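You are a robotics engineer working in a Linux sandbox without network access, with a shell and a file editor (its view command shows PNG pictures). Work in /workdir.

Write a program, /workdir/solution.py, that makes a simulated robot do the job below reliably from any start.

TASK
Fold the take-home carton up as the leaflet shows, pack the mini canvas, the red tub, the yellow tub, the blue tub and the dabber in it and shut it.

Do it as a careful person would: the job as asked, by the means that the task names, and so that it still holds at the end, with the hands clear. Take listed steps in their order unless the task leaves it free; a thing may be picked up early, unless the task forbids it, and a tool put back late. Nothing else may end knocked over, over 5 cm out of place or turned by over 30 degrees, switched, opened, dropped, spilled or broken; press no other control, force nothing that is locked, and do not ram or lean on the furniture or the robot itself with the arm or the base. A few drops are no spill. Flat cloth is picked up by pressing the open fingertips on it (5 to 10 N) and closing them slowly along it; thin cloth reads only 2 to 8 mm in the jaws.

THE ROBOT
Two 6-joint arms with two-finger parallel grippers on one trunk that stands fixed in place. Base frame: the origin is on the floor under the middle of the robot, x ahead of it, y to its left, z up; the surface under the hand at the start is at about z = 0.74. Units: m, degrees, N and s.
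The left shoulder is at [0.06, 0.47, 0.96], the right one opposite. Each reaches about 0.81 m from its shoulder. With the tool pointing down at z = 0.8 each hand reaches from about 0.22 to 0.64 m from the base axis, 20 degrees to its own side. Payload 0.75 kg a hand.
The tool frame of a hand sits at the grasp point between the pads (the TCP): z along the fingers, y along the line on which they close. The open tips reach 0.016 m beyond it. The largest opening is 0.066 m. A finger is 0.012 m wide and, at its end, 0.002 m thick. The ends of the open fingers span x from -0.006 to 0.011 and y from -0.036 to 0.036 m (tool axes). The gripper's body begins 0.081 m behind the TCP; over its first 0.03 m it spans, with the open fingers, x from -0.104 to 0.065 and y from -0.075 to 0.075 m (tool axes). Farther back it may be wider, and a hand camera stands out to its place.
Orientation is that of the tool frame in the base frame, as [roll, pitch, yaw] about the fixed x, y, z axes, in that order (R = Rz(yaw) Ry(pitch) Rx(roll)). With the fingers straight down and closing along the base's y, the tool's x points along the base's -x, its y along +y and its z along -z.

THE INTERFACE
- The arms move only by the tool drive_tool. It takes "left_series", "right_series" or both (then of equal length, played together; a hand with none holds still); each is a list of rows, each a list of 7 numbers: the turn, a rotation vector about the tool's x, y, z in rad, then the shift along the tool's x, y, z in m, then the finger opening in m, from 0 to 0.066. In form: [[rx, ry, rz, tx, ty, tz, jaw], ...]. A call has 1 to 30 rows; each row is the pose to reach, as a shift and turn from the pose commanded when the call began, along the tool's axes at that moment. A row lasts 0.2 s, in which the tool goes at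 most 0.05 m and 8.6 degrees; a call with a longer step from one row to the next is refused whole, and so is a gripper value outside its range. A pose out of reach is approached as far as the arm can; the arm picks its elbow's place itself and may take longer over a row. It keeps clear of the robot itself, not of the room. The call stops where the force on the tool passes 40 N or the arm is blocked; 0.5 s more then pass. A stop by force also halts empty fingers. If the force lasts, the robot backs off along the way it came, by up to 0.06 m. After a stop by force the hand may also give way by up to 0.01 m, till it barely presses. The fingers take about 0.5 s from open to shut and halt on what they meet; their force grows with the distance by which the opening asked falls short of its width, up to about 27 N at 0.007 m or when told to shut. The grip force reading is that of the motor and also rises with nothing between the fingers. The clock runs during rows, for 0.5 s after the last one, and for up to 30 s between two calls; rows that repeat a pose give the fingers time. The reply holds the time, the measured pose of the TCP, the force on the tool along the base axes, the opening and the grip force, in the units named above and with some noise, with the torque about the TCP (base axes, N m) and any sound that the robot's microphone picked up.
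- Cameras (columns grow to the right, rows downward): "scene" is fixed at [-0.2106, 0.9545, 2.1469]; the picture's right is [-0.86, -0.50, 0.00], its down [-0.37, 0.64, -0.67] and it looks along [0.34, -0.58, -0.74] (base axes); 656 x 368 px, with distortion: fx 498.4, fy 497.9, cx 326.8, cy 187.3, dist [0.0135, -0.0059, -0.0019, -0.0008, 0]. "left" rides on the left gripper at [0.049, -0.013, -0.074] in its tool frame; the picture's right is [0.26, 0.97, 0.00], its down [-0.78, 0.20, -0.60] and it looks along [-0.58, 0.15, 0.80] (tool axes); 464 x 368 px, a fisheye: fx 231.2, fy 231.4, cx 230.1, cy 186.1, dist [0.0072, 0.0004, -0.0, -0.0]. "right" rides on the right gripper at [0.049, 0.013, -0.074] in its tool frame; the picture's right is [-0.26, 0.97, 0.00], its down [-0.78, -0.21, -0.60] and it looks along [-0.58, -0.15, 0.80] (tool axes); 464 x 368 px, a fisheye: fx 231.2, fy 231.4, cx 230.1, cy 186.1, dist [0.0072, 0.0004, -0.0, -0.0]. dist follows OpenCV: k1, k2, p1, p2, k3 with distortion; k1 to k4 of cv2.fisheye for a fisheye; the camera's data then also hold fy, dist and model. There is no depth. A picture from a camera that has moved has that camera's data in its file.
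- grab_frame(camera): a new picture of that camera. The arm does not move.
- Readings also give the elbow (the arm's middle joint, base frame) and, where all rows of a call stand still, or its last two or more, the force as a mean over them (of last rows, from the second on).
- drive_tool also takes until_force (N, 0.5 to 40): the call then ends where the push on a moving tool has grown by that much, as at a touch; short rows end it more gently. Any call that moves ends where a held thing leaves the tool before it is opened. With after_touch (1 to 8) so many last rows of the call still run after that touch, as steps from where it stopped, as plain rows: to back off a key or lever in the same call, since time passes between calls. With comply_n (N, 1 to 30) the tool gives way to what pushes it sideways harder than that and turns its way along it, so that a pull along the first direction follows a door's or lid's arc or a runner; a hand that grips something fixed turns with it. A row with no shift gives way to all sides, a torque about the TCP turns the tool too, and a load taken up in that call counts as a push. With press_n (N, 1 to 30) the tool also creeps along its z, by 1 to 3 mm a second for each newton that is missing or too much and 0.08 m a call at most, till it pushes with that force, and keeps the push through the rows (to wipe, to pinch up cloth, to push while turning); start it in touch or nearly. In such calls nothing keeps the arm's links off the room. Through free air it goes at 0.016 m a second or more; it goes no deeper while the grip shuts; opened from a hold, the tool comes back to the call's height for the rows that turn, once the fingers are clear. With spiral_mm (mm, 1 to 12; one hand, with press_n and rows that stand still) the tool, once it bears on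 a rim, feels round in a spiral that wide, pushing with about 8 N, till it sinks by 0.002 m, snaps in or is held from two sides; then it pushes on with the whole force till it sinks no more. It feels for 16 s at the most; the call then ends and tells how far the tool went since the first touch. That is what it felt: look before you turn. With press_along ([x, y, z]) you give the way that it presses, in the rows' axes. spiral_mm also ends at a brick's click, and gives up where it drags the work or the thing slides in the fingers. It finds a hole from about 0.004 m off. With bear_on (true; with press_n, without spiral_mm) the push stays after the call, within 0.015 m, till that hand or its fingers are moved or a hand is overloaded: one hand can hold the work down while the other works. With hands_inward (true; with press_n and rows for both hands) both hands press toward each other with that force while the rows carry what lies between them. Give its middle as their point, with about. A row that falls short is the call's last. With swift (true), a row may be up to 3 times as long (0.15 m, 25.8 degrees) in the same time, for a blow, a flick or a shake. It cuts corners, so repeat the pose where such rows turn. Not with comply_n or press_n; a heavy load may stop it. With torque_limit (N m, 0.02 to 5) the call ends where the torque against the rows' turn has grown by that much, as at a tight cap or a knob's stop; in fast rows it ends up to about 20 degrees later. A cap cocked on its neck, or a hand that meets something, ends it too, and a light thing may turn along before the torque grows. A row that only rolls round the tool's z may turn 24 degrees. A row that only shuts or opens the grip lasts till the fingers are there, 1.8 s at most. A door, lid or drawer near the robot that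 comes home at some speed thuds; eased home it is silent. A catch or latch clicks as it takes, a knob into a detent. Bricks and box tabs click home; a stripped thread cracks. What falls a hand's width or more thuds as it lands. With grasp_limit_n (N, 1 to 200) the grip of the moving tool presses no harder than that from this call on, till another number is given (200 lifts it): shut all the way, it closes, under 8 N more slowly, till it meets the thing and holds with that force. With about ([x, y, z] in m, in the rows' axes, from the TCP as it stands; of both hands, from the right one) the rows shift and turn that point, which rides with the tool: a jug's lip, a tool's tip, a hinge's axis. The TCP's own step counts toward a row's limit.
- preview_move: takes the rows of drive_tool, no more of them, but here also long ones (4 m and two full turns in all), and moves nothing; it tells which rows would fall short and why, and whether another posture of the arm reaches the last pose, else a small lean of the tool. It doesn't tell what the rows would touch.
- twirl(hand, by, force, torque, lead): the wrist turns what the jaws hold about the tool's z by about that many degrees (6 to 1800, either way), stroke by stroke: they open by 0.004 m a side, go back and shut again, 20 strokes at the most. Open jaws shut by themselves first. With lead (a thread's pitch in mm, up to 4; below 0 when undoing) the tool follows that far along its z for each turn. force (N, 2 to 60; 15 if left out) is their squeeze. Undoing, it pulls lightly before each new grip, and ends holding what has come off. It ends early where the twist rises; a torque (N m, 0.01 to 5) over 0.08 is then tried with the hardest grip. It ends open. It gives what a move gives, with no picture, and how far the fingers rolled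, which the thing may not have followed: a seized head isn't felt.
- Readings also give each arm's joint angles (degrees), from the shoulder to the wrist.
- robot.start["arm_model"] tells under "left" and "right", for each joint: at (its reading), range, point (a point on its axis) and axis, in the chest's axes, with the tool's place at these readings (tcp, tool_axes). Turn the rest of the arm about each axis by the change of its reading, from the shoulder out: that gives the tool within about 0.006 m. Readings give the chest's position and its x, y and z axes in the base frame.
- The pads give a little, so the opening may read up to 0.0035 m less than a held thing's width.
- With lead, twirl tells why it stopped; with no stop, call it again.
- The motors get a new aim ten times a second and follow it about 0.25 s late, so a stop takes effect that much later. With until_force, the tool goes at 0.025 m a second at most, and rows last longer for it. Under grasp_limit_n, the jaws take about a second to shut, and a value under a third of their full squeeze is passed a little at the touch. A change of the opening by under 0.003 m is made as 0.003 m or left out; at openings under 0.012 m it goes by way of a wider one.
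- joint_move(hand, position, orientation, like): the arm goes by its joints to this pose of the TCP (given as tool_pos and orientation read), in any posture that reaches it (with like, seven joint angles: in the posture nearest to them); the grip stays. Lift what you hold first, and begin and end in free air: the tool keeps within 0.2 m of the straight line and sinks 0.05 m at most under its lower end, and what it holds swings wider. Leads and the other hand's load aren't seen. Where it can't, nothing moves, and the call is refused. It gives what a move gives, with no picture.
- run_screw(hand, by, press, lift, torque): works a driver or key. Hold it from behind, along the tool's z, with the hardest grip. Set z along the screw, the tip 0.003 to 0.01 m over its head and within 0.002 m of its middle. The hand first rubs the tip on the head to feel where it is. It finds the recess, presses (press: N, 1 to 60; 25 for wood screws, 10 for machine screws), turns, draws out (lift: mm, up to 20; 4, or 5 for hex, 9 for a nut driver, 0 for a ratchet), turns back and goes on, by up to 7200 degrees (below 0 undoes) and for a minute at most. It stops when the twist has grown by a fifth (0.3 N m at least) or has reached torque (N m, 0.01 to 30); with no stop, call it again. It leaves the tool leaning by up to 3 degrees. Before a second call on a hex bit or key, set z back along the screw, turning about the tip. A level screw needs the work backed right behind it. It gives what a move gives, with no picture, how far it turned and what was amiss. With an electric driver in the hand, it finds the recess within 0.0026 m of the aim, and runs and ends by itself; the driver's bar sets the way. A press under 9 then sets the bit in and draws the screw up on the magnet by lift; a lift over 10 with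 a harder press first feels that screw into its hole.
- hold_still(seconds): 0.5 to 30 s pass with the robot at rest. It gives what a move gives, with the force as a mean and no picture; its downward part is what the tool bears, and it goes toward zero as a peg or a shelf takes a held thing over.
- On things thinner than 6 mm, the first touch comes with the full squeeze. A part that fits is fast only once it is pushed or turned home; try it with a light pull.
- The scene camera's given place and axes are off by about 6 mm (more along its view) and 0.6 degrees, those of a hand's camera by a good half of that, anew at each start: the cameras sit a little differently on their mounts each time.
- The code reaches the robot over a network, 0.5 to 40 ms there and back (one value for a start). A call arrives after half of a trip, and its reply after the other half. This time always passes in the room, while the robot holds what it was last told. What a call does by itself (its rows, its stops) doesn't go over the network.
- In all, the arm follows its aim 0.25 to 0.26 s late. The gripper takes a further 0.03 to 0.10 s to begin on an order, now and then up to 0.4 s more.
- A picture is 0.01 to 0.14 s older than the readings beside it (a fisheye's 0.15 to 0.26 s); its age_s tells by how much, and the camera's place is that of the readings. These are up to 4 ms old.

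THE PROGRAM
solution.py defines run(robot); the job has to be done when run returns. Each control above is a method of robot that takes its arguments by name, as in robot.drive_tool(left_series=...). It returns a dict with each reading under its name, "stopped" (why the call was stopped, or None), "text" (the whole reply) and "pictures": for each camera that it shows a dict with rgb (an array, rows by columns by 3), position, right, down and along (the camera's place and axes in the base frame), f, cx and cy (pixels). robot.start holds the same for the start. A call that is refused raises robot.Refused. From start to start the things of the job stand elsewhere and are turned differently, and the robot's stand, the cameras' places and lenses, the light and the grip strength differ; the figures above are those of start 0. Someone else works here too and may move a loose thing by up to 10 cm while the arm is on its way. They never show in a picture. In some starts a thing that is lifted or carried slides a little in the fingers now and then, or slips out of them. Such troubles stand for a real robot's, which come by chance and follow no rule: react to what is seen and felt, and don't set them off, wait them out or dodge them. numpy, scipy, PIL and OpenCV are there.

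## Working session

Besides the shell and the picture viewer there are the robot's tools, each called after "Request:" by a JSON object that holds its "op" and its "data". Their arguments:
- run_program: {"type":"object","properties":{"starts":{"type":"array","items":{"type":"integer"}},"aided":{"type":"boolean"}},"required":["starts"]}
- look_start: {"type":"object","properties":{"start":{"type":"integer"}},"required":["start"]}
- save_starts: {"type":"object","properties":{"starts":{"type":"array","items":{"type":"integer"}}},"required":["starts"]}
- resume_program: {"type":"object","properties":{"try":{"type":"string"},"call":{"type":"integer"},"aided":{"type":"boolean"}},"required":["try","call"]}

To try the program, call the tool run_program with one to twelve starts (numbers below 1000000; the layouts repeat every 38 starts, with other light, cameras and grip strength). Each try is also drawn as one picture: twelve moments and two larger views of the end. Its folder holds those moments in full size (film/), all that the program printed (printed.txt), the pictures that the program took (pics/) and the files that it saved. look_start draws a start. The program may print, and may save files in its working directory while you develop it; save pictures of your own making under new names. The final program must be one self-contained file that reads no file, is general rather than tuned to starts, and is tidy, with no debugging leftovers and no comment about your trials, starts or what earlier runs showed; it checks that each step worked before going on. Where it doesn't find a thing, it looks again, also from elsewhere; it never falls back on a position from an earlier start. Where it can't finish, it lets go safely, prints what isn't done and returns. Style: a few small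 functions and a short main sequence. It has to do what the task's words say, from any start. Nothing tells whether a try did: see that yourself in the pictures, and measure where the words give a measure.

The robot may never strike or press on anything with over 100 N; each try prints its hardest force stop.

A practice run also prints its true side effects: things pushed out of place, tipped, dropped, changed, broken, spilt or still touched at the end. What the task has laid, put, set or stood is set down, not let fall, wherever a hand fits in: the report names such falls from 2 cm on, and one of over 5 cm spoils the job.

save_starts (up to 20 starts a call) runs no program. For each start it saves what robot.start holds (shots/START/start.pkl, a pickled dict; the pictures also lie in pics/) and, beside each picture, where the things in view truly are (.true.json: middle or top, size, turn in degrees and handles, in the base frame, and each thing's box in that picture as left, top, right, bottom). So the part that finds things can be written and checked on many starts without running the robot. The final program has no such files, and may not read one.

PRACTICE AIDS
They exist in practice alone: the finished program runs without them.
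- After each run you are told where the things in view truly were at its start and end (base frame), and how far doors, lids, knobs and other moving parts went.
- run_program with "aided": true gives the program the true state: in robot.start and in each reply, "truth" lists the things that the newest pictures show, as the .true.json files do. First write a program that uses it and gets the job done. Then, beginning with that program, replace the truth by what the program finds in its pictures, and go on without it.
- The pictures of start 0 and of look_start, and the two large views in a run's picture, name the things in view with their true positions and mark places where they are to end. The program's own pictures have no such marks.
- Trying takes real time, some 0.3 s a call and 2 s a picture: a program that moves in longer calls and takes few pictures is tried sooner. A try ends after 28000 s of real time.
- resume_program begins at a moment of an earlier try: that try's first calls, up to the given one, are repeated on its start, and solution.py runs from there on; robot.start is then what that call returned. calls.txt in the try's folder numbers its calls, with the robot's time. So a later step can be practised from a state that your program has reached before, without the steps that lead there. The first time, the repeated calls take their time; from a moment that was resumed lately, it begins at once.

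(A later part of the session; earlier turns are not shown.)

Request:
{"op": "run_program", "data": {"starts": [250,251,252,253,254,255,256,257,258,259,282,283], "aided": true}}

```text
start 250: the program ran to its end; ended at 929 s after 704 calls; force stops 0; side effects: none; picture: runs/077_start250/film.png
truly, at the start (base frame, m): take-home carton middle [0.404, -0.064, 0.741], turned 19.0 degrees; mini canvas middle [0.486, -0.349, 0.754], turned -74.0 degrees; take-home carton inside top [0.403, -0.062, 0.743], turned 19.0 degrees; red tub middle [0.47, 0.486, 0.756], turned -145.0 degrees; yellow tub middle [0.511, 0.427, 0.756], turned -105.0 degrees; blue tub middle [0.552, 0.368, 0.756], turned -65.0 degrees; dabber middle [0.374, -0.376, 0.754], turned 16.0 degrees; take-home carton left side middle [0.295, -0.102, 0.741], turned to 0.0 degrees (shut 90.0, open 0.0); take-home carton lid middle [0.326, 0.159, 0.741], turned to -0.0 degrees (shut 90.0, open 0.0); take-home carton right lid wing middle [0.425, 0.197, 0.741], turned to 0.0 degrees (shut 90.0, open 0.0); take-home carton lid flap middle [0.289, 0.264, 0.741], turned to 0.0 degrees (shut 90.0, open 0.0); take-home carton left back ear middle [0.255, 0.012, 0.741], turned to 0.0 degrees (shut 90.0, open 0.0); take-home carton back wall middle [0.364, 0.05, 0.741], turned to -0.0 degrees (shut 90.0, open 0.0); take-home carton left front ear middle [0.335, -0.217, 0.741], turned to -0.0 degrees (shut 90.0, open 0.0); take-home carton front wall middle [0.444, -0.178, 0.741], turned to -0.0 degrees (shut 90.0, open 0.0); take-home carton left lid wing middle [0.225, 0.127, 0.741], turned to 0.0 degrees (shut 90.0, open 0.0)
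truly, at the end (base frame, m): take-home carton middle [0.377, -0.098, 0.741], turned 0.0 degrees; take-home carton inside top [0.377, -0.097, 0.743], turned 0.0 degrees; take-home carton wall top middle [0.376, -0.192, 0.79], turned to 81.6 degrees (shut 90.0, open 0.0); canvas board middle [0.429, -0.366, 0.749], turned -74.0 degrees; take-home carton front wall middle [0.376, -0.195, 0.766], turned to 89.5 degrees (shut 90.0, open 0.0); take-home carton inner wall middle [0.376, -0.188, 0.767], turned to 97.4 degrees (shut 90.0, open 0.0); take-home carton lid middle [0.377, -0.092, 0.786], turned to 94.0 degrees (shut 90.0, open 0.0); tub board middle [0.522, 0.425, 0.749], turned -145.0 degrees; take-home carton left side middle [0.286, -0.098, 0.766], turned to 90.9 degrees (shut 90.0, open 0.0); take-home carton left lid wing middle [0.291, -0.094, 0.767], turned to 94.6 degrees (shut 90.0, open 0.0); take-home carton right side middle [0.468, -0.099, 0.766], turned to 89.6 degrees (shut 90.0, open 0.0); take-home carton left back ear middle [0.313, -0.005, 0.765], turned to 90.7 degrees (shut 90.0, open 0.0); take-home carton back wall middle [0.377, -0.001, 0.766], turned to 88.1 degrees (shut 90.0, open 0.0)
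truly, parts that move: take-home carton left side turns from 90 (shut) to 0 (open) degrees: 0 at the start, 0 to 141.1 on the way, 90.9 at the end; take-home carton lid turns from 90 (shut) to 0 (open) degrees: -0 at the start, -1.5 to 94 on the way, 94 at the end; take-home carton right lid wing turns from 90 (shut) to 0 (open) degrees: 0 at the start, 0 to 172 on the way, 95.5 at the end; take-home carton lid flap turns from 90 (shut) to 0 (open) degrees: 0 at the start, 0 to 121.6 on the way, 85.9 at the end; take-home carton left back ear turns from 90 (shut) to 0 (open) degrees: 0 at the start, -13.8 to 172 on the way, 90.7 at the end; take-home carton back wall turns from 90 (shut) to 0 (open) degrees: -0 at the start, -0.8 to 90.8 on the way, 88.1 at the end; take-home carton left front ear turns from 90 (shut) to 0 (open) degrees: -0 at the start, -13.8 to 137.7 on the way, 89.6 at the end; take-home carton front wall turns from 90 (shut) to 0 (open) degrees: -0 at the start, -0 to 94.3 on the way, 89.5 at the end

start 251: the program ran to its end; ended at 1211 s after 838 calls; force stops 4, the hardest at 58 N; side effects: none; picture: runs/077_start251/film.png
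truly, at the start (base frame, m): take-home carton middle [0.453, -0.007, 0.741], turned -7.0 degrees; mini canvas middle [0.618, -0.324, 0.754], turned -107.0 degrees; take-home carton inside top [0.453, -0.006, 0.743], turned -7.0 degrees; red tub middle [0.546, 0.577, 0.756], turned 175.0 degrees; yellow tub middle [0.54, 0.505, 0.756], turned -145.0 degrees; blue tub middle [0.534, 0.434, 0.756], turned -105.0 degrees; dabber middle [0.51, -0.286, 0.754], turned -17.0 degrees; take-home carton left side middle [0.338, 0.006, 0.741], turned to 0.0 degrees (shut 90.0, open 0.0); take-home carton left front ear middle [0.324, -0.115, 0.741], turned to -0.0 degrees (shut 90.0, open 0.0); take-home carton lid flap middle [0.494, 0.337, 0.741], turned to 0.0 degrees (shut 90.0, open 0.0); take-home carton front wall middle [0.439, -0.127, 0.741], turned to -0.0 degrees (shut 90.0, open 0.0); take-home carton wall top middle [0.435, -0.154, 0.741], turned to -0.0 degrees (shut 90.0, open 0.0); take-home carton lid middle [0.481, 0.227, 0.741], turned to 0.0 degrees (shut 90.0, open 0.0); take-home carton left lid wing middle [0.376, 0.243, 0.741], turned to 0.0 degrees (shut 90.0, open 0.0); take-home carton inner wall middle [0.432, -0.181, 0.741], turned to 0.0 degrees (shut 90.0, open 0.0); tub board middle [0.547, 0.497, 0.749], turned 175.0 degrees
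truly, at the end (base frame, m): take-home carton middle [0.381, -0.084, 0.741], turned 0.0 degrees; mini canvas middle [0.345, -0.121, 0.751], turned 0.0 degrees; take-home carton inside top [0.381, -0.082, 0.743], turned 0.0 degrees; red tub middle [0.382, -0.059, 0.753], turned -173.0 degrees; yellow tub middle [0.339, -0.021, 0.753], turned -153.0 degrees; blue tub middle [0.424, -0.022, 0.753], turned 146.0 degrees; dabber middle [0.507, -0.297, 0.754], turned -13.0 degrees; take-home carton lid flap middle [0.379, 0.21, 0.877], turned to 69.0 degrees (shut 90.0, open 0.0); take-home carton wall top middle [0.382, -0.177, 0.79], turned to 80.9 degrees (shut 90.0, open 0.0); take-home carton front wall middle [0.382, -0.181, 0.766], turned to 89.5 degrees (shut 90.0, open 0.0); take-home carton left lid wing middle [0.294, 0.126, 0.83], turned to 94.7 degrees (shut 90.0, open 0.0); take-home carton inner wall middle [0.382, -0.174, 0.767], turned to 98.1 degrees (shut 90.0, open 0.0); take-home carton lid middle [0.38, 0.133, 0.812], turned to -1.3 degrees (shut 90.0, open 0.0); take-home carton right lid wing middle [0.465, 0.127, 0.83], turned to 96.2 degrees (shut 90.0, open 0.0); take-home carton left side middle [0.289, -0.084, 0.766], turned to 88.7 degrees (shut 90.0, open 0.0); canvas board middle [0.56, -0.315, 0.749], turned -103.0 degrees
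truly, parts that move: take-home carton left side turns from 90 (shut) to 0 (open) degrees: 0 at the start, -0.1 to 139.3 on the way, 88.7 at the end; take-home carton left front ear turns from 90 (shut) to 0 (open) degrees: -0 at the start, -10 to 140.8 on the way, 89.6 at the end; take-home carton lid flap turns from 90 (shut) to 0 (open) degrees: 0 at the start, 0 to 121.5 on the way, 69 at the end; take-home carton front wall turns from 90 (shut) to 0 (open) degrees: -0 at the start, -0.1 to 93.5 on the way, 89.5 at the end; take-home carton wall top turns from 90 (shut) to 0 (open) degrees: -0 at the start, -0 to 99.8 on the way, 80.9 at the end; take-home carton lid turns from 90 (shut) to 0 (open) degrees: 0 at the start, -1.3 to 0.5 on the way, -1.3 at the end; take-home carton left lid wing turns from 90 (shut) to 0 (open) degrees: 0 at the start, -0.3 to 172 on the way, 94.7 at the end; take-home carton inner wall turns from 90 (shut) to 0 (open) degrees: 0 at the start, -1.5 to 100.8 on the way, 98.1 at the end

start 252: the program ran to its end; ended at 919 s after 691 calls; force stops 0; side effects: none; picture: runs/077_start252/film.png
truly, at the start (base frame, m): take-home carton middle [0.41, -0.134, 0.741], turned -1.0 degrees; mini canvas middle [0.522, -0.41, 0.754], turned -72.0 degrees; take-home carton inside top [0.41, -0.132, 0.743], turned -1.0 degrees; red tub middle [0.449, 0.459, 0.756], turned 145.0 degrees; yellow tub middle [0.408, 0.4, 0.756], turned -175.0 degrees; blue tub middle [0.366, 0.342, 0.756], turned -135.0 degrees; dabber middle [0.411, -0.441, 0.754], turned 18.0 degrees; take-home carton front wall middle [0.407, -0.255, 0.741], turned to -0.0 degrees (shut 90.0, open 0.0); take-home carton left front ear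 middle [0.291, -0.254, 0.741], turned to -0.0 degrees (shut 90.0, open 0.0); take-home carton wall top middle [0.406, -0.282, 0.741], turned to -0.0 degrees (shut 90.0, open 0.0); take-home carton left side middle [0.294, -0.131, 0.741], turned to 0.0 degrees (shut 90.0, open 0.0); take-home carton left lid wing middle [0.31, 0.108, 0.741], turned to 0.0 degrees (shut 90.0, open 0.0); take-home carton inner wall middle [0.406, -0.309, 0.741], turned to 0.0 degrees (shut 90.0, open 0.0); take-home carton lid middle [0.415, 0.102, 0.741], turned to 0.0 degrees (shut 90.0, open 0.0); take-home carton lid flap middle [0.418, 0.213, 0.741], turned to 0.0 degrees (shut 90.0, open 0.0); take-home carton right front ear middle [0.522, -0.259, 0.741], turned to -0.0 degrees (shut 90.0, open 0.0)
truly, at the end (base frame, m): take-home carton middle [0.371, -0.108, 0.741], turned 1.0 degrees; take-home carton inside top [0.371, -0.106, 0.743], turned 1.0 degrees; take-home carton wall top middle [0.373, -0.202, 0.79], turned to 80.9 degrees (shut 90.0, open 0.0); tub board middle [0.41, 0.391, 0.749], turned 144.0 degrees; take-home carton front wall middle [0.373, -0.205, 0.766], turned to 89.5 degrees (shut 90.0, open 0.0); take-home carton inner wall middle [0.373, -0.198, 0.767], turned to 98.1 degrees (shut 90.0, open 0.0); canvas board middle [0.464, -0.429, 0.749], turned -72.0 degrees; take-home carton lid middle [0.371, -0.102, 0.786], turned to 93.2 degrees (shut 90.0, open 0.0); take-home carton left side middle [0.279, -0.11, 0.766], turned to 89.5 degrees (shut 90.0, open 0.0); take-home carton left lid wing middle [0.285, -0.107, 0.767], turned to 94.4 degrees (shut 90.0, open 0.0); take-home carton right side middle [0.462, -0.106, 0.766], turned to 89.5 degrees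 (shut 90.0, open 0.0); take-home carton left back ear middle [0.304, -0.017, 0.766], turned to 91.6 degrees (shut 90.0, open 0.0); take-home carton back wall middle [0.368, -0.011, 0.766], turned to 88.9 degrees (shut 90.0, open 0.0)
truly, parts that move: take-home carton front wall turns from 90 (shut) to 0 (open) degrees: -0 at the start, -0.1 to 92.1 on the way, 89.5 at the end; take-home carton left front ear turns from 90 (shut) to 0 (open) degrees: -0 at the start, -14.6 to 136.6 on the way, 89.6 at the end; take-home carton wall top turns from 90 (shut) to 0 (open) degrees: -0 at the start, -0 to 108.8 on the way, 80.9 at the end; take-home carton left side turns from 90 (shut) to 0 (open) degrees: 0 at the start, 0 to 141.5 on the way, 89.5 at the end; take-home carton left lid wing turns from 90 (shut) to 0 (open) degrees: 0 at the start, 0 to 172 on the way, 94.4 at the end; take-home carton inner wall turns from 90 (shut) to 0 (open) degrees: 0 at the start, -1.4 to 108.9 on the way, 98.1 at the end; take-home carton lid turns from 90 (shut) to 0 (open) degrees: 0 at the start, -1.7 to 93.2 on the way, 93.2 at the end; take-home carton lid flap turns from 90 (shut) to 0 (open) degrees: 0 at the start, 0 to 118.3 on the way, 86.9 at the end

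start 253: the program ran to its end; ended at 988 s after 736 calls; force stops 0; side effects: none; picture: runs/077_start253/film.png
truly, at the start (base frame, m): take-home carton middle [0.485, -0.055, 0.741], turned 27.0 degrees; mini canvas middle [0.571, -0.366, 0.754], turned -96.0 degrees; take-home carton inside top [0.484, -0.053, 0.743], turned 27.0 degrees; red tub middle [0.496, 0.365, 0.756], turned -35.0 degrees; yellow tub middle [0.537, 0.425, 0.756], turned 5.0 degrees; blue tub middle [0.578, 0.484, 0.756], turned 45.0 degrees; dabber middle [0.457, -0.348, 0.754], turned -6.0 degrees; take-home carton left side middle [0.382, -0.107, 0.741], turned to 0.0 degrees (shut 90.0, open 0.0); take-home carton left back ear middle [0.328, 0.001, 0.741], turned to 0.0 degrees (shut 90.0, open 0.0); take-home carton lid flap middle [0.329, 0.255, 0.741], turned to 0.0 degrees (shut 90.0, open 0.0); take-home carton right lid wing middle [0.472, 0.207, 0.741], turned to 0.0 degrees (shut 90.0, open 0.0); take-home carton lid middle [0.379, 0.156, 0.741], turned to 0.0 degrees (shut 90.0, open 0.0); take-home carton back wall middle [0.431, 0.053, 0.741], turned to -0.0 degrees (shut 90.0, open 0.0); take-home carton left front ear middle [0.437, -0.216, 0.741], turned to -0.0 degrees (shut 90.0, open 0.0); take-home carton left lid wing middle [0.283, 0.111, 0.741], turned to 0.0 degrees (shut 90.0, open 0.0); take-home carton front wall middle [0.54, -0.163, 0.741], turned to -0.0 degrees (shut 90.0, open 0.0)
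truly, at the end (base frame, m): take-home carton middle [0.374, -0.101, 0.741], turned 2.0 degrees; take-home carton inside top [0.373, -0.099, 0.743], turned 2.0 degrees; take-home carton wall top middle [0.376, -0.195, 0.79], turned to 81.8 degrees (shut 90.0, open 0.0); take-home carton front wall middle [0.377, -0.198, 0.766], turned to 89.5 degrees (shut 90.0, open 0.0); take-home carton inner wall middle [0.376, -0.191, 0.767], turned to 97.3 degrees (shut 90.0, open 0.0); canvas board middle [0.508, -0.359, 0.749], turned -96.0 degrees; take-home carton lid middle [0.373, -0.094, 0.786], turned to 94.5 degrees (shut 90.0, open 0.0); take-home carton left side middle [0.282, -0.104, 0.766], turned to 89.6 degrees (shut 90.0, open 0.0); take-home carton left lid wing middle [0.288, -0.099, 0.767], turned to 94.5 degrees (shut 90.0, open 0.0); tub board middle [0.535, 0.436, 0.749], turned -35.0 degrees; take-home carton right side middle [0.465, -0.098, 0.766], turned to 89.6 degrees (shut 90.0, open 0.0); take-home carton left back ear middle [0.306, -0.01, 0.766], turned to 89.5 degrees (shut 90.0, open 0.0); take-home carton back wall middle [0.371, -0.003, 0.766], turned to 87.5 degrees (shut 90.0, open 0.0)
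truly, parts that move: take-home carton left side turns from 90 (shut) to 0 (open) degrees: 0 at the start, 0 to 140.1 on the way, 89.6 at the end; take-home carton left back ear turns from 90 (shut) to 0 (open) degrees: 0 at the start, -11.7 to 172 on the way, 89.5 at the end; take-home carton lid flap turns from 90 (shut) to 0 (open) degrees: 0 at the start, 0 to 120.4 on the way, 85.2 at the end; take-home carton right lid wing turns from 90 (shut) to 0 (open) degrees: 0 at the start, 0 to 172 on the way, 95.4 at the end; take-home carton lid turns from 90 (shut) to 0 (open) degrees: 0 at the start, -1.5 to 94.5 on the way, 94.5 at the end; take-home carton back wall turns from 90 (shut) to 0 (open) degrees: -0 at the start, -0.2 to 90.8 on the way, 87.5 at the end; take-home carton left front ear turns from 90 (shut) to 0 (open) degrees: -0 at the start, -11.7 to 136.6 on the way, 89.6 at the end; take-home carton left lid wing turns from 90 (shut) to 0 (open) degrees: 0 at the start, 0 to 172 on the way, 94.5 at the end

start 254: the program ran to its end; ended at 917 s after 694 calls; force stops 0; side effects: none; picture: runs/077_start254/film.png
truly, at the start (base frame, m): take-home carton middle [0.457, -0.094, 0.741], turned -8.0 degrees; mini canvas middle [0.471, -0.387, 0.754], turned -104.0 degrees; take-home carton inside top [0.457, -0.093, 0.743], turned -8.0 degrees; red tub middle [0.431, 0.367, 0.756], turned -32.0 degrees; yellow tub middle [0.47, 0.428, 0.756], turned 8.0 degrees; blue tub middle [0.508, 0.489, 0.756], turned 48.0 degrees; dabber middle [0.36, -0.355, 0.754], turned -14.0 degrees; take-home carton left lid wing middle [0.386, 0.157, 0.741], turned to 0.0 degrees (shut 90.0, open 0.0); take-home carton lid middle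 [0.49, 0.139, 0.741], turned to 0.0 degrees (shut 90.0, open 0.0); take-home carton left back ear middle [0.36, 0.041, 0.741], turned to 0.0 degrees (shut 90.0, open 0.0); take-home carton lid flap middle [0.506, 0.249, 0.741], turned to 0.0 degrees (shut 90.0, open 0.0); take-home carton left side middle [0.343, -0.078, 0.741], turned to 0.0 degrees (shut 90.0, open 0.0); take-home carton left front ear middle [0.326, -0.2, 0.741], turned to -0.0 degrees (shut 90.0, open 0.0); take-home carton back wall middle [0.474, 0.025, 0.741], turned to -0.0 degrees (shut 90.0, open 0.0); take-home carton front wall middle [0.44, -0.214, 0.741], turned to -0.0 degrees (shut 90.0, open 0.0); take-home carton right lid wing middle [0.595, 0.128, 0.741], turned to 0.0 degrees (shut 90.0, open 0.0)
truly, at the end (base frame, m): take-home carton middle [0.378, -0.095, 0.741], turned 3.0 degrees; take-home carton inside top [0.378, -0.093, 0.743], turned 3.0 degrees; take-home carton wall top middle [0.383, -0.188, 0.79], turned to 82.2 degrees (shut 90.0, open 0.0); canvas board middle [0.411, -0.373, 0.749], turned -104.0 degrees; take-home carton left front ear middle [0.321, -0.191, 0.766], turned to 89.6 degrees (shut 90.0, open 0.0); take-home carton front wall middle [0.383, -0.192, 0.766], turned to 89.5 degrees (shut 90.0, open 0.0); take-home carton inner wall middle [0.383, -0.184, 0.767], turned to 96.9 degrees (shut 90.0, open 0.0); tub board middle [0.467, 0.439, 0.749], turned -32.0 degrees; take-home carton lid middle [0.378, -0.088, 0.786], turned to 94.1 degrees (shut 90.0, open 0.0); take-home carton left side middle [0.287, -0.1, 0.766], turned to 89.5 degrees (shut 90.0, open 0.0); take-home carton left lid wing middle [0.292, -0.095, 0.767], turned to 94.2 degrees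 (shut 90.0, open 0.0); take-home carton right side middle [0.47, -0.09, 0.766], turned to 89.5 degrees (shut 90.0, open 0.0); take-home carton left back ear middle [0.309, -0.005, 0.766], turned to 90.1 degrees (shut 90.0, open 0.0); take-home carton back wall middle [0.373, 0.002, 0.766], turned to 87.9 degrees (shut 90.0, open 0.0)
truly, parts that move: take-home carton left lid wing turns from 90 (shut) to 0 (open) degrees: 0 at the start, 0 to 172 on the way, 94.2 at the end; take-home carton lid turns from 90 (shut) to 0 (open) degrees: 0 at the start, -1.4 to 94.1 on the way, 94.1 at the end; take-home carton left back ear turns from 90 (shut) to 0 (open) degrees: 0 at the start, -12.3 to 172 on the way, 90.1 at the end; take-home carton lid flap turns from 90 (shut) to 0 (open) degrees: 0 at the start, 0 to 123.8 on the way, 85.7 at the end; take-home carton left side turns from 90 (shut) to 0 (open) degrees: 0 at the start, 0 to 140.5 on the way, 89.5 at the end; take-home carton left front ear turns from 90 (shut) to 0 (open) degrees: -0 at the start, -12.4 to 135.6 on the way, 89.6 at the end; take-home carton back wall turns from 90 (shut) to 0 (open) degrees: -0 at the start, -0.9 to 91.5 on the way, 87.9 at the end; take-home carton front wall turns from 90 (shut) to 0 (open) degrees: -0 at the start, -0 to 94.4 on the way, 89.5 at the end

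start 255: the program ran to its end; ended at 1073 s after 793 calls; force stops 0; side effects: none; picture: runs/077_start255/film.png
truly, at the start (base frame, m): take-home carton middle [0.366, -0.195, 0.741], turned -4.0 degrees; mini canvas middle [0.503, -0.476, 0.754], turned -76.0 degrees; take-home carton inside top [0.367, -0.193, 0.743], turned -4.0 degrees; red tub middle [0.413, 0.407, 0.756], turned -148.0 degrees; yellow tub middle [0.451, 0.346, 0.756], turned -108.0 degrees; blue tub middle [0.49, 0.285, 0.756], turned -68.0 degrees; dabber middle [0.39, -0.5, 0.754], turned 14.0 degrees; take-home carton lid middle [0.383, 0.041, 0.741], turned to 0.0 degrees (shut 90.0, open 0.0); take-home carton left lid wing middle [0.278, 0.052, 0.741], turned to 0.0 degrees (shut 90.0, open 0.0); take-home carton lid flap middle [0.391, 0.152, 0.741], turned to 0.0 degrees (shut 90.0, open 0.0); take-home carton right lid wing middle [0.489, 0.037, 0.741], turned to 0.0 degrees (shut 90.0, open 0.0); take-home carton back wall middle [0.375, -0.074, 0.741], turned to -0.0 degrees (shut 90.0, open 0.0); take-home carton right side middle [0.482, -0.203, 0.741], turned to 0.0 degrees (shut 90.0, open 0.0); take-home carton left back ear middle [0.26, -0.067, 0.741], turned to 0.0 degrees (shut 90.0, open 0.0); take-home carton front wall middle [0.358, -0.315, 0.741], turned to -0.0 degrees (shut 90.0, open 0.0); take-home carton right front ear middle [0.473, -0.325, 0.741], turned to -0.0 degrees (shut 90.0, open 0.0)
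truly, at the end (base frame, m): take-home carton middle [0.373, -0.09, 0.741], turned -1.0 degrees; take-home carton inside top [0.373, -0.088, 0.743], turned -1.0 degrees; take-home carton wall top middle [0.372, -0.183, 0.79], turned to 81.1 degrees (shut 90.0, open 0.0); take-home carton front wall middle [0.372, -0.187, 0.766], turned to 89.5 degrees (shut 90.0, open 0.0); take-home carton inner wall middle [0.373, -0.18, 0.767], turned to 97.9 degrees (shut 90.0, open 0.0); tub board middle [0.462, 0.343, 0.749], turned -148.0 degrees; canvas board middle [0.445, -0.491, 0.749], turned -76.0 degrees; take-home carton lid middle [0.373, -0.083, 0.786], turned to 94.5 degrees (shut 90.0, open 0.0); take-home carton left side middle [0.282, -0.089, 0.766], turned to 90.9 degrees (shut 90.0, open 0.0); take-home carton left lid wing middle [0.288, -0.085, 0.767], turned to 95.6 degrees (shut 90.0, open 0.0); take-home carton right side middle [0.465, -0.091, 0.766], turned to 89.6 degrees (shut 90.0, open 0.0); take-home carton back wall middle [0.374, 0.008, 0.766], turned to 87.5 degrees (shut 90.0, open 0.0); take-home carton left back ear middle [0.31, 0.004, 0.765], turned to 89.5 degrees (shut 90.0, open 0.0); carton leaflet middle [0.719, -0.149, 0.873], turned -97.0 degrees
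truly, parts that move: take-home carton lid turns from 90 (shut) to 0 (open) degrees: 0 at the start, -1.3 to 94.6 on the way, 94.5 at the end; take-home carton left lid wing turns from 90 (shut) to 0 (open) degrees: 0 at the start, 0 to 172 on the way, 95.6 at the end; take-home carton lid flap turns from 90 (shut) to 0 (open) degrees: 0 at the start, 0 to 120.2 on the way, 85.2 at the end; take-home carton right lid wing turns from 90 (shut) to 0 (open) degrees: 0 at the start, 0 to 172 on the way, 95.5 at the end; take-home carton back wall turns from 90 (shut) to 0 (open) degrees: -0 at the start, -0.7 to 91.5 on the way, 87.5 at the end; take-home carton right side turns from 90 (shut) to 0 (open) degrees: 0 at the start, 0 to 141.9 on the way, 89.6 at the end; take-home carton left back ear turns from 90 (shut) to 0 (open) degrees: 0 at the start, -12.6 to 172 on the way, 89.5 at the end; take-home carton front wall turns from 90 (shut) to 0 (open) degrees: -0 at the start, -0 to 110.2 on the way, 89.5 at the end

start 256: the program ran to its end; ended at 934 s after 688 calls; force stops 0; side effects: none; picture: runs/077_start256/film.png
truly, at the start (base frame, m): take-home carton middle [0.491, -0.017, 0.741], turned -10.0 degrees; mini canvas middle [0.537, -0.352, 0.754], turned -14.0 degrees; take-home carton inside top [0.491, -0.015, 0.743], turned -10.0 degrees; red tub middle [0.44, 0.443, 0.756], turned -104.0 degrees; yellow tub middle [0.51, 0.426, 0.756], turned -64.0 degrees; blue tub middle [0.58, 0.409, 0.756], turned -24.0 degrees; dabber middle [0.504, -0.462, 0.754], turned 76.0 degrees; take-home carton left front ear middle [0.355, -0.116, 0.741], turned to -0.0 degrees (shut 90.0, open 0.0); take-home carton left side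 middle [0.377, 0.004, 0.741], turned to 0.0 degrees (shut 90.0, open 0.0); take-home carton front wall middle [0.469, -0.135, 0.741], turned to -0.0 degrees (shut 90.0, open 0.0); take-home carton wall top middle [0.464, -0.162, 0.741], turned to -0.0 degrees (shut 90.0, open 0.0); take-home carton inner wall middle [0.459, -0.189, 0.741], turned to 0.0 degrees (shut 90.0, open 0.0); take-home carton left lid wing middle [0.43, 0.238, 0.741], turned to 0.0 degrees (shut 90.0, open 0.0); take-home carton left back ear middle [0.399, 0.122, 0.741], turned to 0.0 degrees (shut 90.0, open 0.0); take-home carton right front ear middle [0.582, -0.158, 0.741], turned to -0.0 degrees (shut 90.0, open 0.0); take-home carton back wall middle [0.512, 0.102, 0.741], turned to -0.0 degrees (shut 90.0, open 0.0)
truly, at the end (base frame, m): take-home carton inside top [0.42, -0.093, 0.743], turned 12.0 degrees; take-home carton wall top middle [0.44, -0.186, 0.79], turned to 82.3 degrees (shut 90.0, open 0.0); take-home carton front wall middle [0.441, -0.19, 0.766], turned to 89.5 degrees (shut 90.0, open 0.0); take-home carton inner wall middle [0.439, -0.183, 0.767], turned to 96.8 degrees (shut 90.0, open 0.0); take-home carton left side middle [0.331, -0.114, 0.766], turned to 89.6 degrees (shut 90.0, open 0.0); take-home carton left lid wing middle [0.336, -0.108, 0.767], turned to 93.5 degrees (shut 90.0, open 0.0); canvas board middle [0.521, -0.415, 0.749], turned -14.0 degrees; tub board middle [0.519, 0.432, 0.749], turned -104.0 degrees; take-home carton lid middle [0.419, -0.088, 0.786], turned to 94.5 degrees (shut 90.0, open 0.0); take-home carton left back ear middle [0.338, -0.017, 0.766], turned to 89.5 degrees (shut 90.0, open 0.0); take-home carton right side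 middle [0.51, -0.076, 0.766], turned to 89.6 degrees (shut 90.0, open 0.0); take-home carton back wall middle [0.401, 0.001, 0.766], turned to 87.5 degrees (shut 90.0, open 0.0)
truly, parts that move: take-home carton left front ear turns from 90 (shut) to 0 (open) degrees: -0 at the start, -12.3 to 133.1 on the way, 89.6 at the end; take-home carton left side turns from 90 (shut) to 0 (open) degrees: 0 at the start, -0.2 to 140.4 on the way, 89.6 at the end; take-home carton front wall turns from 90 (shut) to 0 (open) degrees: -0 at the start, -0 to 93.6 on the way, 89.5 at the end; take-home carton wall top turns from 90 (shut) to 0 (open) degrees: -0 at the start, -0.1 to 99.2 on the way, 82.3 at the end; take-home carton inner wall turns from 90 (shut) to 0 (open) degrees: 0 at the start, 0 to 101.4 on the way, 96.8 at the end; take-home carton left lid wing turns from 90 (shut) to 0 (open) degrees: 0 at the start, -0.1 to 172 on the way, 93.5 at the end; take-home carton left back ear turns from 90 (shut) to 0 (open) degrees: 0 at the start, -12.3 to 172 on the way, 89.5 at the end; take-home carton right front ear turns from 90 (shut) to 0 (open) degrees: -0 at the start, -7 to 135.9 on the way, 89.6 at the end

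start 257: the program ran to its end; ended at 921 s after 707 calls; force stops 0; side effects: none; picture: runs/077_start257/film.png
truly, at the start (base frame, m): take-home carton middle [0.459, -0.059, 0.741], turned 15.0 degrees; mini canvas middle [0.522, -0.391, 0.754], turned -103.0 degrees; take-home carton inside top [0.459, -0.057, 0.743], turned 15.0 degrees; red tub middle [0.554, 0.377, 0.756], turned 70.0 degrees; yellow tub middle [0.487, 0.402, 0.756], turned 110.0 degrees; blue tub middle [0.419, 0.426, 0.756], turned 150.0 degrees; dabber middle [0.411, -0.361, 0.754], turned -13.0 degrees; take-home carton lid flap middle [0.371, 0.277, 0.741], turned to 0.0 degrees (shut 90.0, open 0.0); take-home carton lid middle [0.399, 0.169, 0.741], turned to 0.0 degrees (shut 90.0, open 0.0); take-home carton left lid wing middle [0.296, 0.146, 0.741], turned to 0.0 degrees (shut 90.0, open 0.0); take-home carton right lid wing middle [0.501, 0.199, 0.741], turned to 0.0 degrees (shut 90.0, open 0.0); take-home carton left side middle [0.348, -0.089, 0.741], turned to 0.0 degrees (shut 90.0, open 0.0); tub board middle [0.476, 0.397, 0.749], turned 70.0 degrees; take-home carton left back ear middle [0.317, 0.028, 0.741], turned to 0.0 degrees (shut 90.0, open 0.0); take-home carton back wall middle [0.429, 0.058, 0.741], turned to -0.0 degrees (shut 90.0, open 0.0); take-home carton left front ear middle [0.379, -0.207, 0.741], turned to -0.0 degrees (shut 90.0, open 0.0)
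truly, at the end (base frame, m): take-home carton middle [0.381, -0.097, 0.741], turned 1.0 degrees; take-home carton wall top middle [0.382, -0.191, 0.79], turned to 80.8 degrees (shut 90.0, open 0.0); take-home carton lid flap middle [0.382, -0.182, 0.782], turned to 89.5 degrees (shut 90.0, open 0.0); take-home carton front wall middle [0.382, -0.194, 0.766], turned to 89.5 degrees (shut 90.0, open 0.0); take-home carton inner wall middle [0.382, -0.187, 0.767], turned to 98.2 degrees (shut 90.0, open 0.0); canvas board middle [0.462, -0.382, 0.749], turned -101.0 degrees; tub board middle [0.476, 0.397, 0.749], turned 70.0 degrees; take-home carton lid middle [0.381, -0.09, 0.796], turned to 89.0 degrees (shut 90.0, open 0.0); take-home carton left lid wing middle [0.296, -0.095, 0.777], turned to 94.6 degrees (shut 90.0, open 0.0); take-home carton left side middle [0.289, -0.098, 0.766], turned to 88.8 degrees (shut 90.0, open 0.0); take-home carton right side middle [0.473, -0.096, 0.766], turned to 88.7 degrees (shut 90.0, open 0.0); take-home carton left back ear middle [0.316, -0.004, 0.766], turned to 89.3 degrees (shut 90.0, open 0.0); take-home carton back wall middle [0.381, 0.001, 0.766], turned to 87.1 degrees (shut 90.0, open 0.0)
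truly, parts that move: take-home carton lid flap turns from 90 (shut) to 0 (open) degrees: 0 at the start, 0 to 122.7 on the way, 89.5 at the end; take-home carton lid turns from 90 (shut) to 0 (open) degrees: 0 at the start, -1.2 to 89 on the way, 89 at the end; take-home carton left lid wing turns from 90 (shut) to 0 (open) degrees: 0 at the start, 0 to 172 on the way, 94.6 at the end; take-home carton right lid wing turns from 90 (shut) to 0 (open) degrees: 0 at the start, 0 to 172 on the way, 95.7 at the end; take-home carton left side turns from 90 (shut) to 0 (open) degrees: 0 at the start, 0 to 140.6 on the way, 88.8 at the end; take-home carton left back ear turns from 90 (shut) to 0 (open) degrees: 0 at the start, -12.6 to 172 on the way, 89.3 at the end; take-home carton back wall turns from 90 (shut) to 0 (open) degrees: -0 at the start, -0.1 to 92.4 on the way, 87.1 at the end; take-home carton left front ear turns from 90 (shut) to 0 (open) degrees: -0 at the start, -12.6 to 135.4 on the way, 89.6 at the end

start 258: the program ran to its end; ended at 944 s after 735 calls; force stops 0; side effects: none; picture: runs/077_start258/film.png
truly, at the start (base frame, m): take-home carton middle [0.386, -0.043, 0.741], turned -5.0 degrees; mini canvas middle [0.502, -0.42, 0.754], turned -55.0 degrees; take-home carton inside top [0.386, -0.041, 0.743], turned -5.0 degrees; red tub middle [0.538, 0.359, 0.756], turned 76.0 degrees; yellow tub middle [0.468, 0.377, 0.756], turned 116.0 degrees; blue tub middle [0.398, 0.395, 0.756], turned 156.0 degrees; dabber middle [0.405, -0.482, 0.754], turned 35.0 degrees; take-home carton lid middle [0.408, 0.193, 0.741], turned to 0.0 degrees (shut 90.0, open 0.0); take-home carton left lid wing middle [0.303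, 0.206, 0.741], turned to 0.0 degrees (shut 90.0, open 0.0); take-home carton back wall middle [0.397, 0.078, 0.741], turned to -0.0 degrees (shut 90.0, open 0.0); take-home carton left back ear middle [0.282, 0.088, 0.741], turned to 0.0 degrees (shut 90.0, open 0.0); take-home carton lid flap middle [0.418, 0.303, 0.741], turned to 0.0 degrees (shut 90.0, open 0.0); take-home carton right lid wing middle [0.513, 0.186, 0.741], turned to 0.0 degrees (shut 90.0, open 0.0); take-home carton front wall middle [0.374, -0.163, 0.741], turned to -0.0 degrees (shut 90.0, open 0.0); take-home carton right back ear middle [0.512, 0.066, 0.741], turned to 0.0 degrees (shut 90.0, open 0.0); take-home carton left side middle [0.27, -0.032, 0.741], turned to 0.0 degrees (shut 90.0, open 0.0)
truly, at the end (base frame, m): take-home carton middle [0.375, -0.094, 0.741], turned 0.0 degrees; take-home carton inside top [0.375, -0.093, 0.743], turned 0.0 degrees; take-home carton wall top middle [0.375, -0.188, 0.79], turned to 79.9 degrees (shut 90.0, open 0.0); take-home carton front wall middle [0.374, -0.191, 0.766], turned to 89.5 degrees (shut 90.0, open 0.0); take-home carton inner wall middle [0.375, -0.184, 0.767], turned to 99.1 degrees (shut 90.0, open 0.0); tub board middle [0.458, 0.371, 0.749], turned 76.0 degrees; canvas board middle [0.452, -0.455, 0.749], turned -55.0 degrees; take-home carton lid middle [0.375, -0.087, 0.786], turned to 94.2 degrees (shut 90.0, open 0.0); take-home carton left side middle [0.283, -0.094, 0.766], turned to 89.6 degrees (shut 90.0, open 0.0); take-home carton left lid wing middle [0.29, -0.09, 0.767], turned to 94.3 degrees (shut 90.0, open 0.0); take-home carton right side middle [0.467, -0.095, 0.766], turned to 89.6 degrees (shut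 90.0, open 0.0); take-home carton left back ear middle [0.311, -0.001, 0.766], turned to 90.1 degrees (shut 90.0, open 0.0); take-home carton back wall middle [0.376, 0.003, 0.766], turned to 87.8 degrees (shut 90.0, open 0.0)
truly, parts that move: take-home carton lid turns from 90 (shut) to 0 (open) degrees: 0 at the start, -1.5 to 94.2 on the way, 94.2 at the end; take-home carton left lid wing turns from 90 (shut) to 0 (open) degrees: 0 at the start, 0 to 172 on the way, 94.3 at the end; take-home carton back wall turns from 90 (shut) to 0 (open) degrees: -0 at the start, -0.5 to 91.2 on the way, 87.8 at the end; take-home carton left back ear turns from 90 (shut) to 0 (open) degrees: 0 at the start, -12.5 to 172 on the way, 90.1 at the end; take-home carton lid flap turns from 90 (shut) to 0 (open) degrees: 0 at the start, 0 to 120.6 on the way, 85.6 at the end; take-home carton right lid wing turns from 90 (shut) to 0 (open) degrees: 0 at the start, 0 to 172 on the way, 95.4 at the end; take-home carton front wall turns from 90 (shut) to 0 (open) degrees: -0 at the start, -0 to 92.1 on the way, 89.5 at the end; take-home carton right back ear turns from 90 (shut) to 0 (open) degrees: 0 at the start, -8.2 to 172 on the way, 90.1 at the end

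start 259: the program ran to its end; ended at 872 s after 680 calls; force stops 0; side effects: none; picture: runs/077_start259/film.png
truly, at the start (base frame, m): take-home carton middle [0.429, -0.099, 0.741], turned 9.0 degrees; mini canvas middle [0.341, -0.482, 0.754], turned 137.0 degrees; take-home carton inside top [0.429, -0.097, 0.743], turned 9.0 degrees; red tub middle [0.366, 0.455, 0.756], turned -146.0 degrees; yellow tub middle [0.406, 0.395, 0.756], turned -106.0 degrees; blue tub middle [0.446, 0.335, 0.756], turned -66.0 degrees; dabber middle [0.423, -0.401, 0.754], turned -133.0 degrees; take-home carton left side middle [0.315, -0.118, 0.741], turned to 0.0 degrees (shut 90.0, open 0.0); take-home carton left front ear middle [0.334, -0.239, 0.741], turned to -0.0 degrees (shut 90.0, open 0.0); take-home carton left lid wing middle [0.286, 0.12, 0.741], turned to 0.0 degrees (shut 90.0, open 0.0); take-home carton front wall middle [0.448, -0.218, 0.741], turned to -0.0 degrees (shut 90.0, open 0.0); take-home carton left back ear middle [0.296, 0.001, 0.741], turned to 0.0 degrees (shut 90.0, open 0.0); take-home carton wall top middle [0.453, -0.245, 0.741], turned to -0.0 degrees (shut 90.0, open 0.0); take-home carton lid middle [0.391, 0.134, 0.741], turned to 0.0 degrees (shut 90.0, open 0.0); take-home carton inner wall middle [0.457, -0.272, 0.741], turned to 0.0 degrees (shut 90.0, open 0.0); take-home carton back wall middle [0.409, 0.02, 0.741], turned to -0.0 degrees (shut 90.0, open 0.0)
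truly, at the end (base frame, m): take-home carton middle [0.368, -0.091, 0.741], turned 1.0 degrees; take-home carton inside top [0.368, -0.089, 0.743], turned 1.0 degrees; take-home carton wall top middle [0.369, -0.184, 0.79], turned to 80.8 degrees (shut 90.0, open 0.0); tub board middle [0.418, 0.393, 0.749], turned -146.0 degrees; take-home carton front wall middle [0.369, -0.187, 0.766], turned to 89.5 degrees (shut 90.0, open 0.0); canvas board middle [0.377, -0.443, 0.749], turned 137.0 degrees; take-home carton inner wall middle [0.369, -0.18, 0.767], turned to 98.2 degrees (shut 90.0, open 0.0); take-home carton lid middle [0.368, -0.084, 0.786], turned to 94.5 degrees (shut 90.0, open 0.0); take-home carton left side middle [0.276, -0.092, 0.766], turned to 89.6 degrees (shut 90.0, open 0.0); take-home carton left lid wing middle [0.282, -0.087, 0.767], turned to 94.5 degrees (shut 90.0, open 0.0); take-home carton right side middle [0.46, -0.089, 0.766], turned to 89.6 degrees (shut 90.0, open 0.0); take-home carton back wall middle [0.367, 0.007, 0.766], turned to 87.5 degrees (shut 90.0, open 0.0); take-home carton left back ear middle [0.302, 0.002, 0.766], turned to 89.6 degrees (shut 90.0, open 0.0)
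truly, parts that move: take-home carton left side turns from 90 (shut) to 0 (open) degrees: 0 at the start, 0 to 141.1 on the way, 89.6 at the end; take-home carton left front ear turns from 90 (shut) to 0 (open) degrees: -0 at the start, -13.7 to 137.9 on the way, 89.6 at the end; take-home carton left lid wing turns from 90 (shut) to 0 (open) degrees: 0 at the start, 0 to 172 on the way, 94.5 at the end; take-home carton front wall turns from 90 (shut) to 0 (open) degrees: -0 at the start, -0 to 94.1 on the way, 89.5 at the end; take-home carton left back ear turns from 90 (shut) to 0 (open) degrees: 0 at the start, -13.7 to 172 on the way, 89.6 at the end; take-home carton wall top turns from 90 (shut) to 0 (open) degrees: -0 at the start, -0 to 99.5 on the way, 80.8 at the end; take-home carton lid turns from 90 (shut) to 0 (open) degrees: 0 at the start, -1.5 to 94.6 on the way, 94.5 at the end; take-home carton inner wall turns from 90 (shut) to 0 (open) degrees: 0 at the start, -1.5 to 104.9 on the way, 98.2 at the end

start 282: the program ran to its end; ended at 1034 s after 747 calls; force stops 0; side effects: none; picture: runs/077_start282/film.png
truly, at the start (base frame, m): take-home carton middle [0.495, -0.158, 0.741], turned 17.0 degrees; mini canvas middle [0.442, -0.446, 0.754], turned 69.0 degrees; take-home carton inside top [0.494, -0.156, 0.743], turned 17.0 degrees; red tub middle [0.41, 0.275, 0.756], turned -89.0 degrees; yellow tub middle [0.482, 0.277, 0.756], turned -49.0 degrees; blue tub middle [0.554, 0.279, 0.756], turned -9.0 degrees; dabber middle [0.548, -0.492, 0.754], turned 159.0 degrees; take-home carton left front ear middle [0.42, -0.309, 0.741], turned to -0.0 degrees (shut 90.0, open 0.0); take-home carton front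 wall middle [0.53, -0.273, 0.741], turned to -0.0 degrees (shut 90.0, open 0.0); take-home carton wall top middle [0.538, -0.299, 0.741], turned to -0.0 degrees (shut 90.0, open 0.0); take-home carton inner wall middle [0.546, -0.325, 0.741], turned to 0.0 degrees (shut 90.0, open 0.0); take-home carton left side middle [0.384, -0.191, 0.741], turned to 0.0 degrees (shut 90.0, open 0.0); canvas board middle [0.498, -0.467, 0.749], turned 69.0 degrees; take-home carton right front ear middle [0.641, -0.241, 0.741], turned to -0.0 degrees (shut 90.0, open 0.0); take-home carton right side middle [0.605, -0.124, 0.741], turned to 0.0 degrees (shut 90.0, open 0.0); take-home carton left lid wing middle [0.324, 0.041, 0.741], turned to 0.0 degrees (shut 90.0, open 0.0)
truly, at the end (base frame, m): take-home carton inside top [0.395, -0.09, 0.743], turned 1.0 degrees; take-home carton wall top middle [0.396, -0.185, 0.79], turned to 83.4 degrees (shut 90.0, open 0.0); take-home carton front wall middle [0.396, -0.189, 0.766], turned to 89.4 degrees (shut 90.0, open 0.0); take-home carton inner wall middle [0.396, -0.181, 0.767], turned to 95.6 degrees (shut 90.0, open 0.0); tub board middle [0.487, 0.293, 0.749], turned -92.0 degrees; canvas board middle [0.498, -0.467, 0.749], turned 69.0 degrees; take-home carton left side middle [0.303, -0.093, 0.766], turned to 89.6 degrees (shut 90.0, open 0.0); take-home carton lid middle [0.394, -0.085, 0.786], turned to 94.5 degrees (shut 90.0, open 0.0); take-home carton left lid wing middle [0.309, -0.089, 0.767], turned to 94.6 degrees (shut 90.0, open 0.0); take-home carton right side middle [0.486, -0.09, 0.766], turned to 89.6 degrees (shut 90.0, open 0.0); take-home carton left back ear middle [0.328, 0.001, 0.766], turned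 to 89.6 degrees (shut 90.0, open 0.0); take-home carton back wall middle [0.393, 0.006, 0.766], turned to 87.5 degrees (shut 90.0, open 0.0)
truly, parts that move: take-home carton left front ear turns from 90 (shut) to 0 (open) degrees: -0 at the start, -12.8 to 137.7 on the way, 89.6 at the end; take-home carton front wall turns from 90 (shut) to 0 (open) degrees: -0 at the start, -0 to 91.7 on the way, 89.4 at the end; take-home carton wall top turns from 90 (shut) to 0 (open) degrees: -0 at the start, -0 to 106.9 on the way, 83.4 at the end; take-home carton inner wall turns from 90 (shut) to 0 (open) degrees: 0 at the start, 0 to 99.9 on the way, 95.6 at the end; take-home carton left side turns from 90 (shut) to 0 (open) degrees: 0 at the start, -0.1 to 140.6 on the way, 89.6 at the end; take-home carton right front ear turns from 90 (shut) to 0 (open) degrees: -0 at the start, -13.3 to 136.6 on the way, 89.6 at the end; take-home carton right side turns from 90 (shut) to 0 (open) degrees: 0 at the start, 0 to 140.9 on the way, 89.6 at the end; take-home carton left lid wing turns from 90 (shut) to 0 (open) degrees: 0 at the start, -0.6 to 172 on the way, 94.6 at the end

start 283: the program ran to its end; ended at 966 s after 744 calls; force stops 0; side effects: none; picture: runs/077_start283/film.png
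truly, at the start (base frame, m): take-home carton middle [0.426, -0.073, 0.741], turned -15.0 degrees; mini canvas middle [0.581, -0.421, 0.754], turned -121.0 degrees; take-home carton inside top [0.426, -0.072, 0.743], turned -15.0 degrees; red tub middle [0.502, 0.498, 0.756], turned 132.0 degrees; yellow tub middle [0.448, 0.45, 0.756], turned 172.0 degrees; blue tub middle [0.395, 0.402, 0.756], turned -148.0 degrees; dabber middle [0.485, -0.358, 0.754], turned -31.0 degrees; take-home carton left lid wing middle [0.385, 0.185, 0.741], turned to 0.0 degrees (shut 90.0, open 0.0); take-home carton left side middle [0.314, -0.044, 0.741], turned to 0.0 degrees (shut 90.0, open 0.0); take-home carton left front ear middle [0.283, -0.162, 0.741], turned to -0.0 degrees (shut 90.0, open 0.0); take-home carton front wall middle [0.395, -0.19, 0.741], turned to -0.0 degrees (shut 90.0, open 0.0); take-home carton lid middle [0.487, 0.155, 0.741], turned to 0.0 degrees (shut 90.0, open 0.0); take-home carton left back ear middle [0.345, 0.073, 0.741], turned to 0.0 degrees (shut 90.0, open 0.0); take-home carton wall top middle [0.388, -0.216, 0.741], turned to -0.0 degrees (shut 90.0, open 0.0); take-home carton lid flap middle [0.515, 0.262, 0.741], turned to 0.0 degrees (shut 90.0, open 0.0); take-home carton back wall middle [0.457, 0.043, 0.741], turned to -0.0 degrees (shut 90.0, open 0.0)
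truly, at the end (base frame, m): take-home carton middle [0.378, -0.093, 0.741], turned 1.0 degrees; take-home carton inside top [0.378, -0.091, 0.743], turned 1.0 degrees; take-home carton wall top middle [0.38, -0.186, 0.79], turned to 79.9 degrees (shut 90.0, open 0.0); take-home carton front wall middle [0.38, -0.19, 0.766], turned to 89.5 degrees (shut 90.0, open 0.0); take-home carton inner wall middle [0.38, -0.183, 0.767], turned to 99.1 degrees (shut 90.0, open 0.0); tub board middle [0.448, 0.439, 0.749], turned 132.0 degrees; canvas board middle [0.53, -0.391, 0.749], turned -120.0 degrees; take-home carton lid middle [0.378, -0.086, 0.786], turned to 94.5 degrees (shut 90.0, open 0.0); take-home carton left side middle [0.286, -0.095, 0.766], turned to 89.6 degrees (shut 90.0, open 0.0); take-home carton left lid wing middle [0.292, -0.09, 0.767], turned to 94.1 degrees (shut 90.0, open 0.0); take-home carton right side middle [0.47, -0.091, 0.766], turned to 89.6 degrees (shut 90.0, open 0.0); take-home carton back wall middle [0.376, 0.005, 0.766], turned to 87.5 degrees (shut 90.0, open 0.0); take-home carton left back ear middle [0.312, -0.001, 0.766], turned to 89.6 degrees (shut 90.0, open 0.0)
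truly, parts that move: take-home carton left lid wing turns from 90 (shut) to 0 (open) degrees: 0 at the start, 0 to 172 on the way, 94.1 at the end; take-home carton left side turns from 90 (shut) to 0 (open) degrees: 0 at the start, 0 to 139.1 on the way, 89.6 at the end; take-home carton left front ear turns from 90 (shut) to 0 (open) degrees: -0 at the start, -9.5 to 137 on the way, 89.6 at the end; take-home carton front wall turns from 90 (shut) to 0 (open) degrees: -0 at the start, -0 to 94.4 on the way, 89.5 at the end; take-home carton lid turns from 90 (shut) to 0 (open) degrees: 0 at the start, -1.9 to 94.6 on the way, 94.5 at the end; take-home carton left back ear turns from 90 (shut) to 0 (open) degrees: 0 at the start, -9.5 to 172 on the way, 89.6 at the end; take-home carton wall top turns from 90 (shut) to 0 (open) degrees: -0 at the start, -0.3 to 98.3 on the way, 79.9 at the end; take-home carton lid flap turns from 90 (shut) to 0 (open) degrees: 0 at the start, 0 to 120.2 on the way, 85.2 at the end
```

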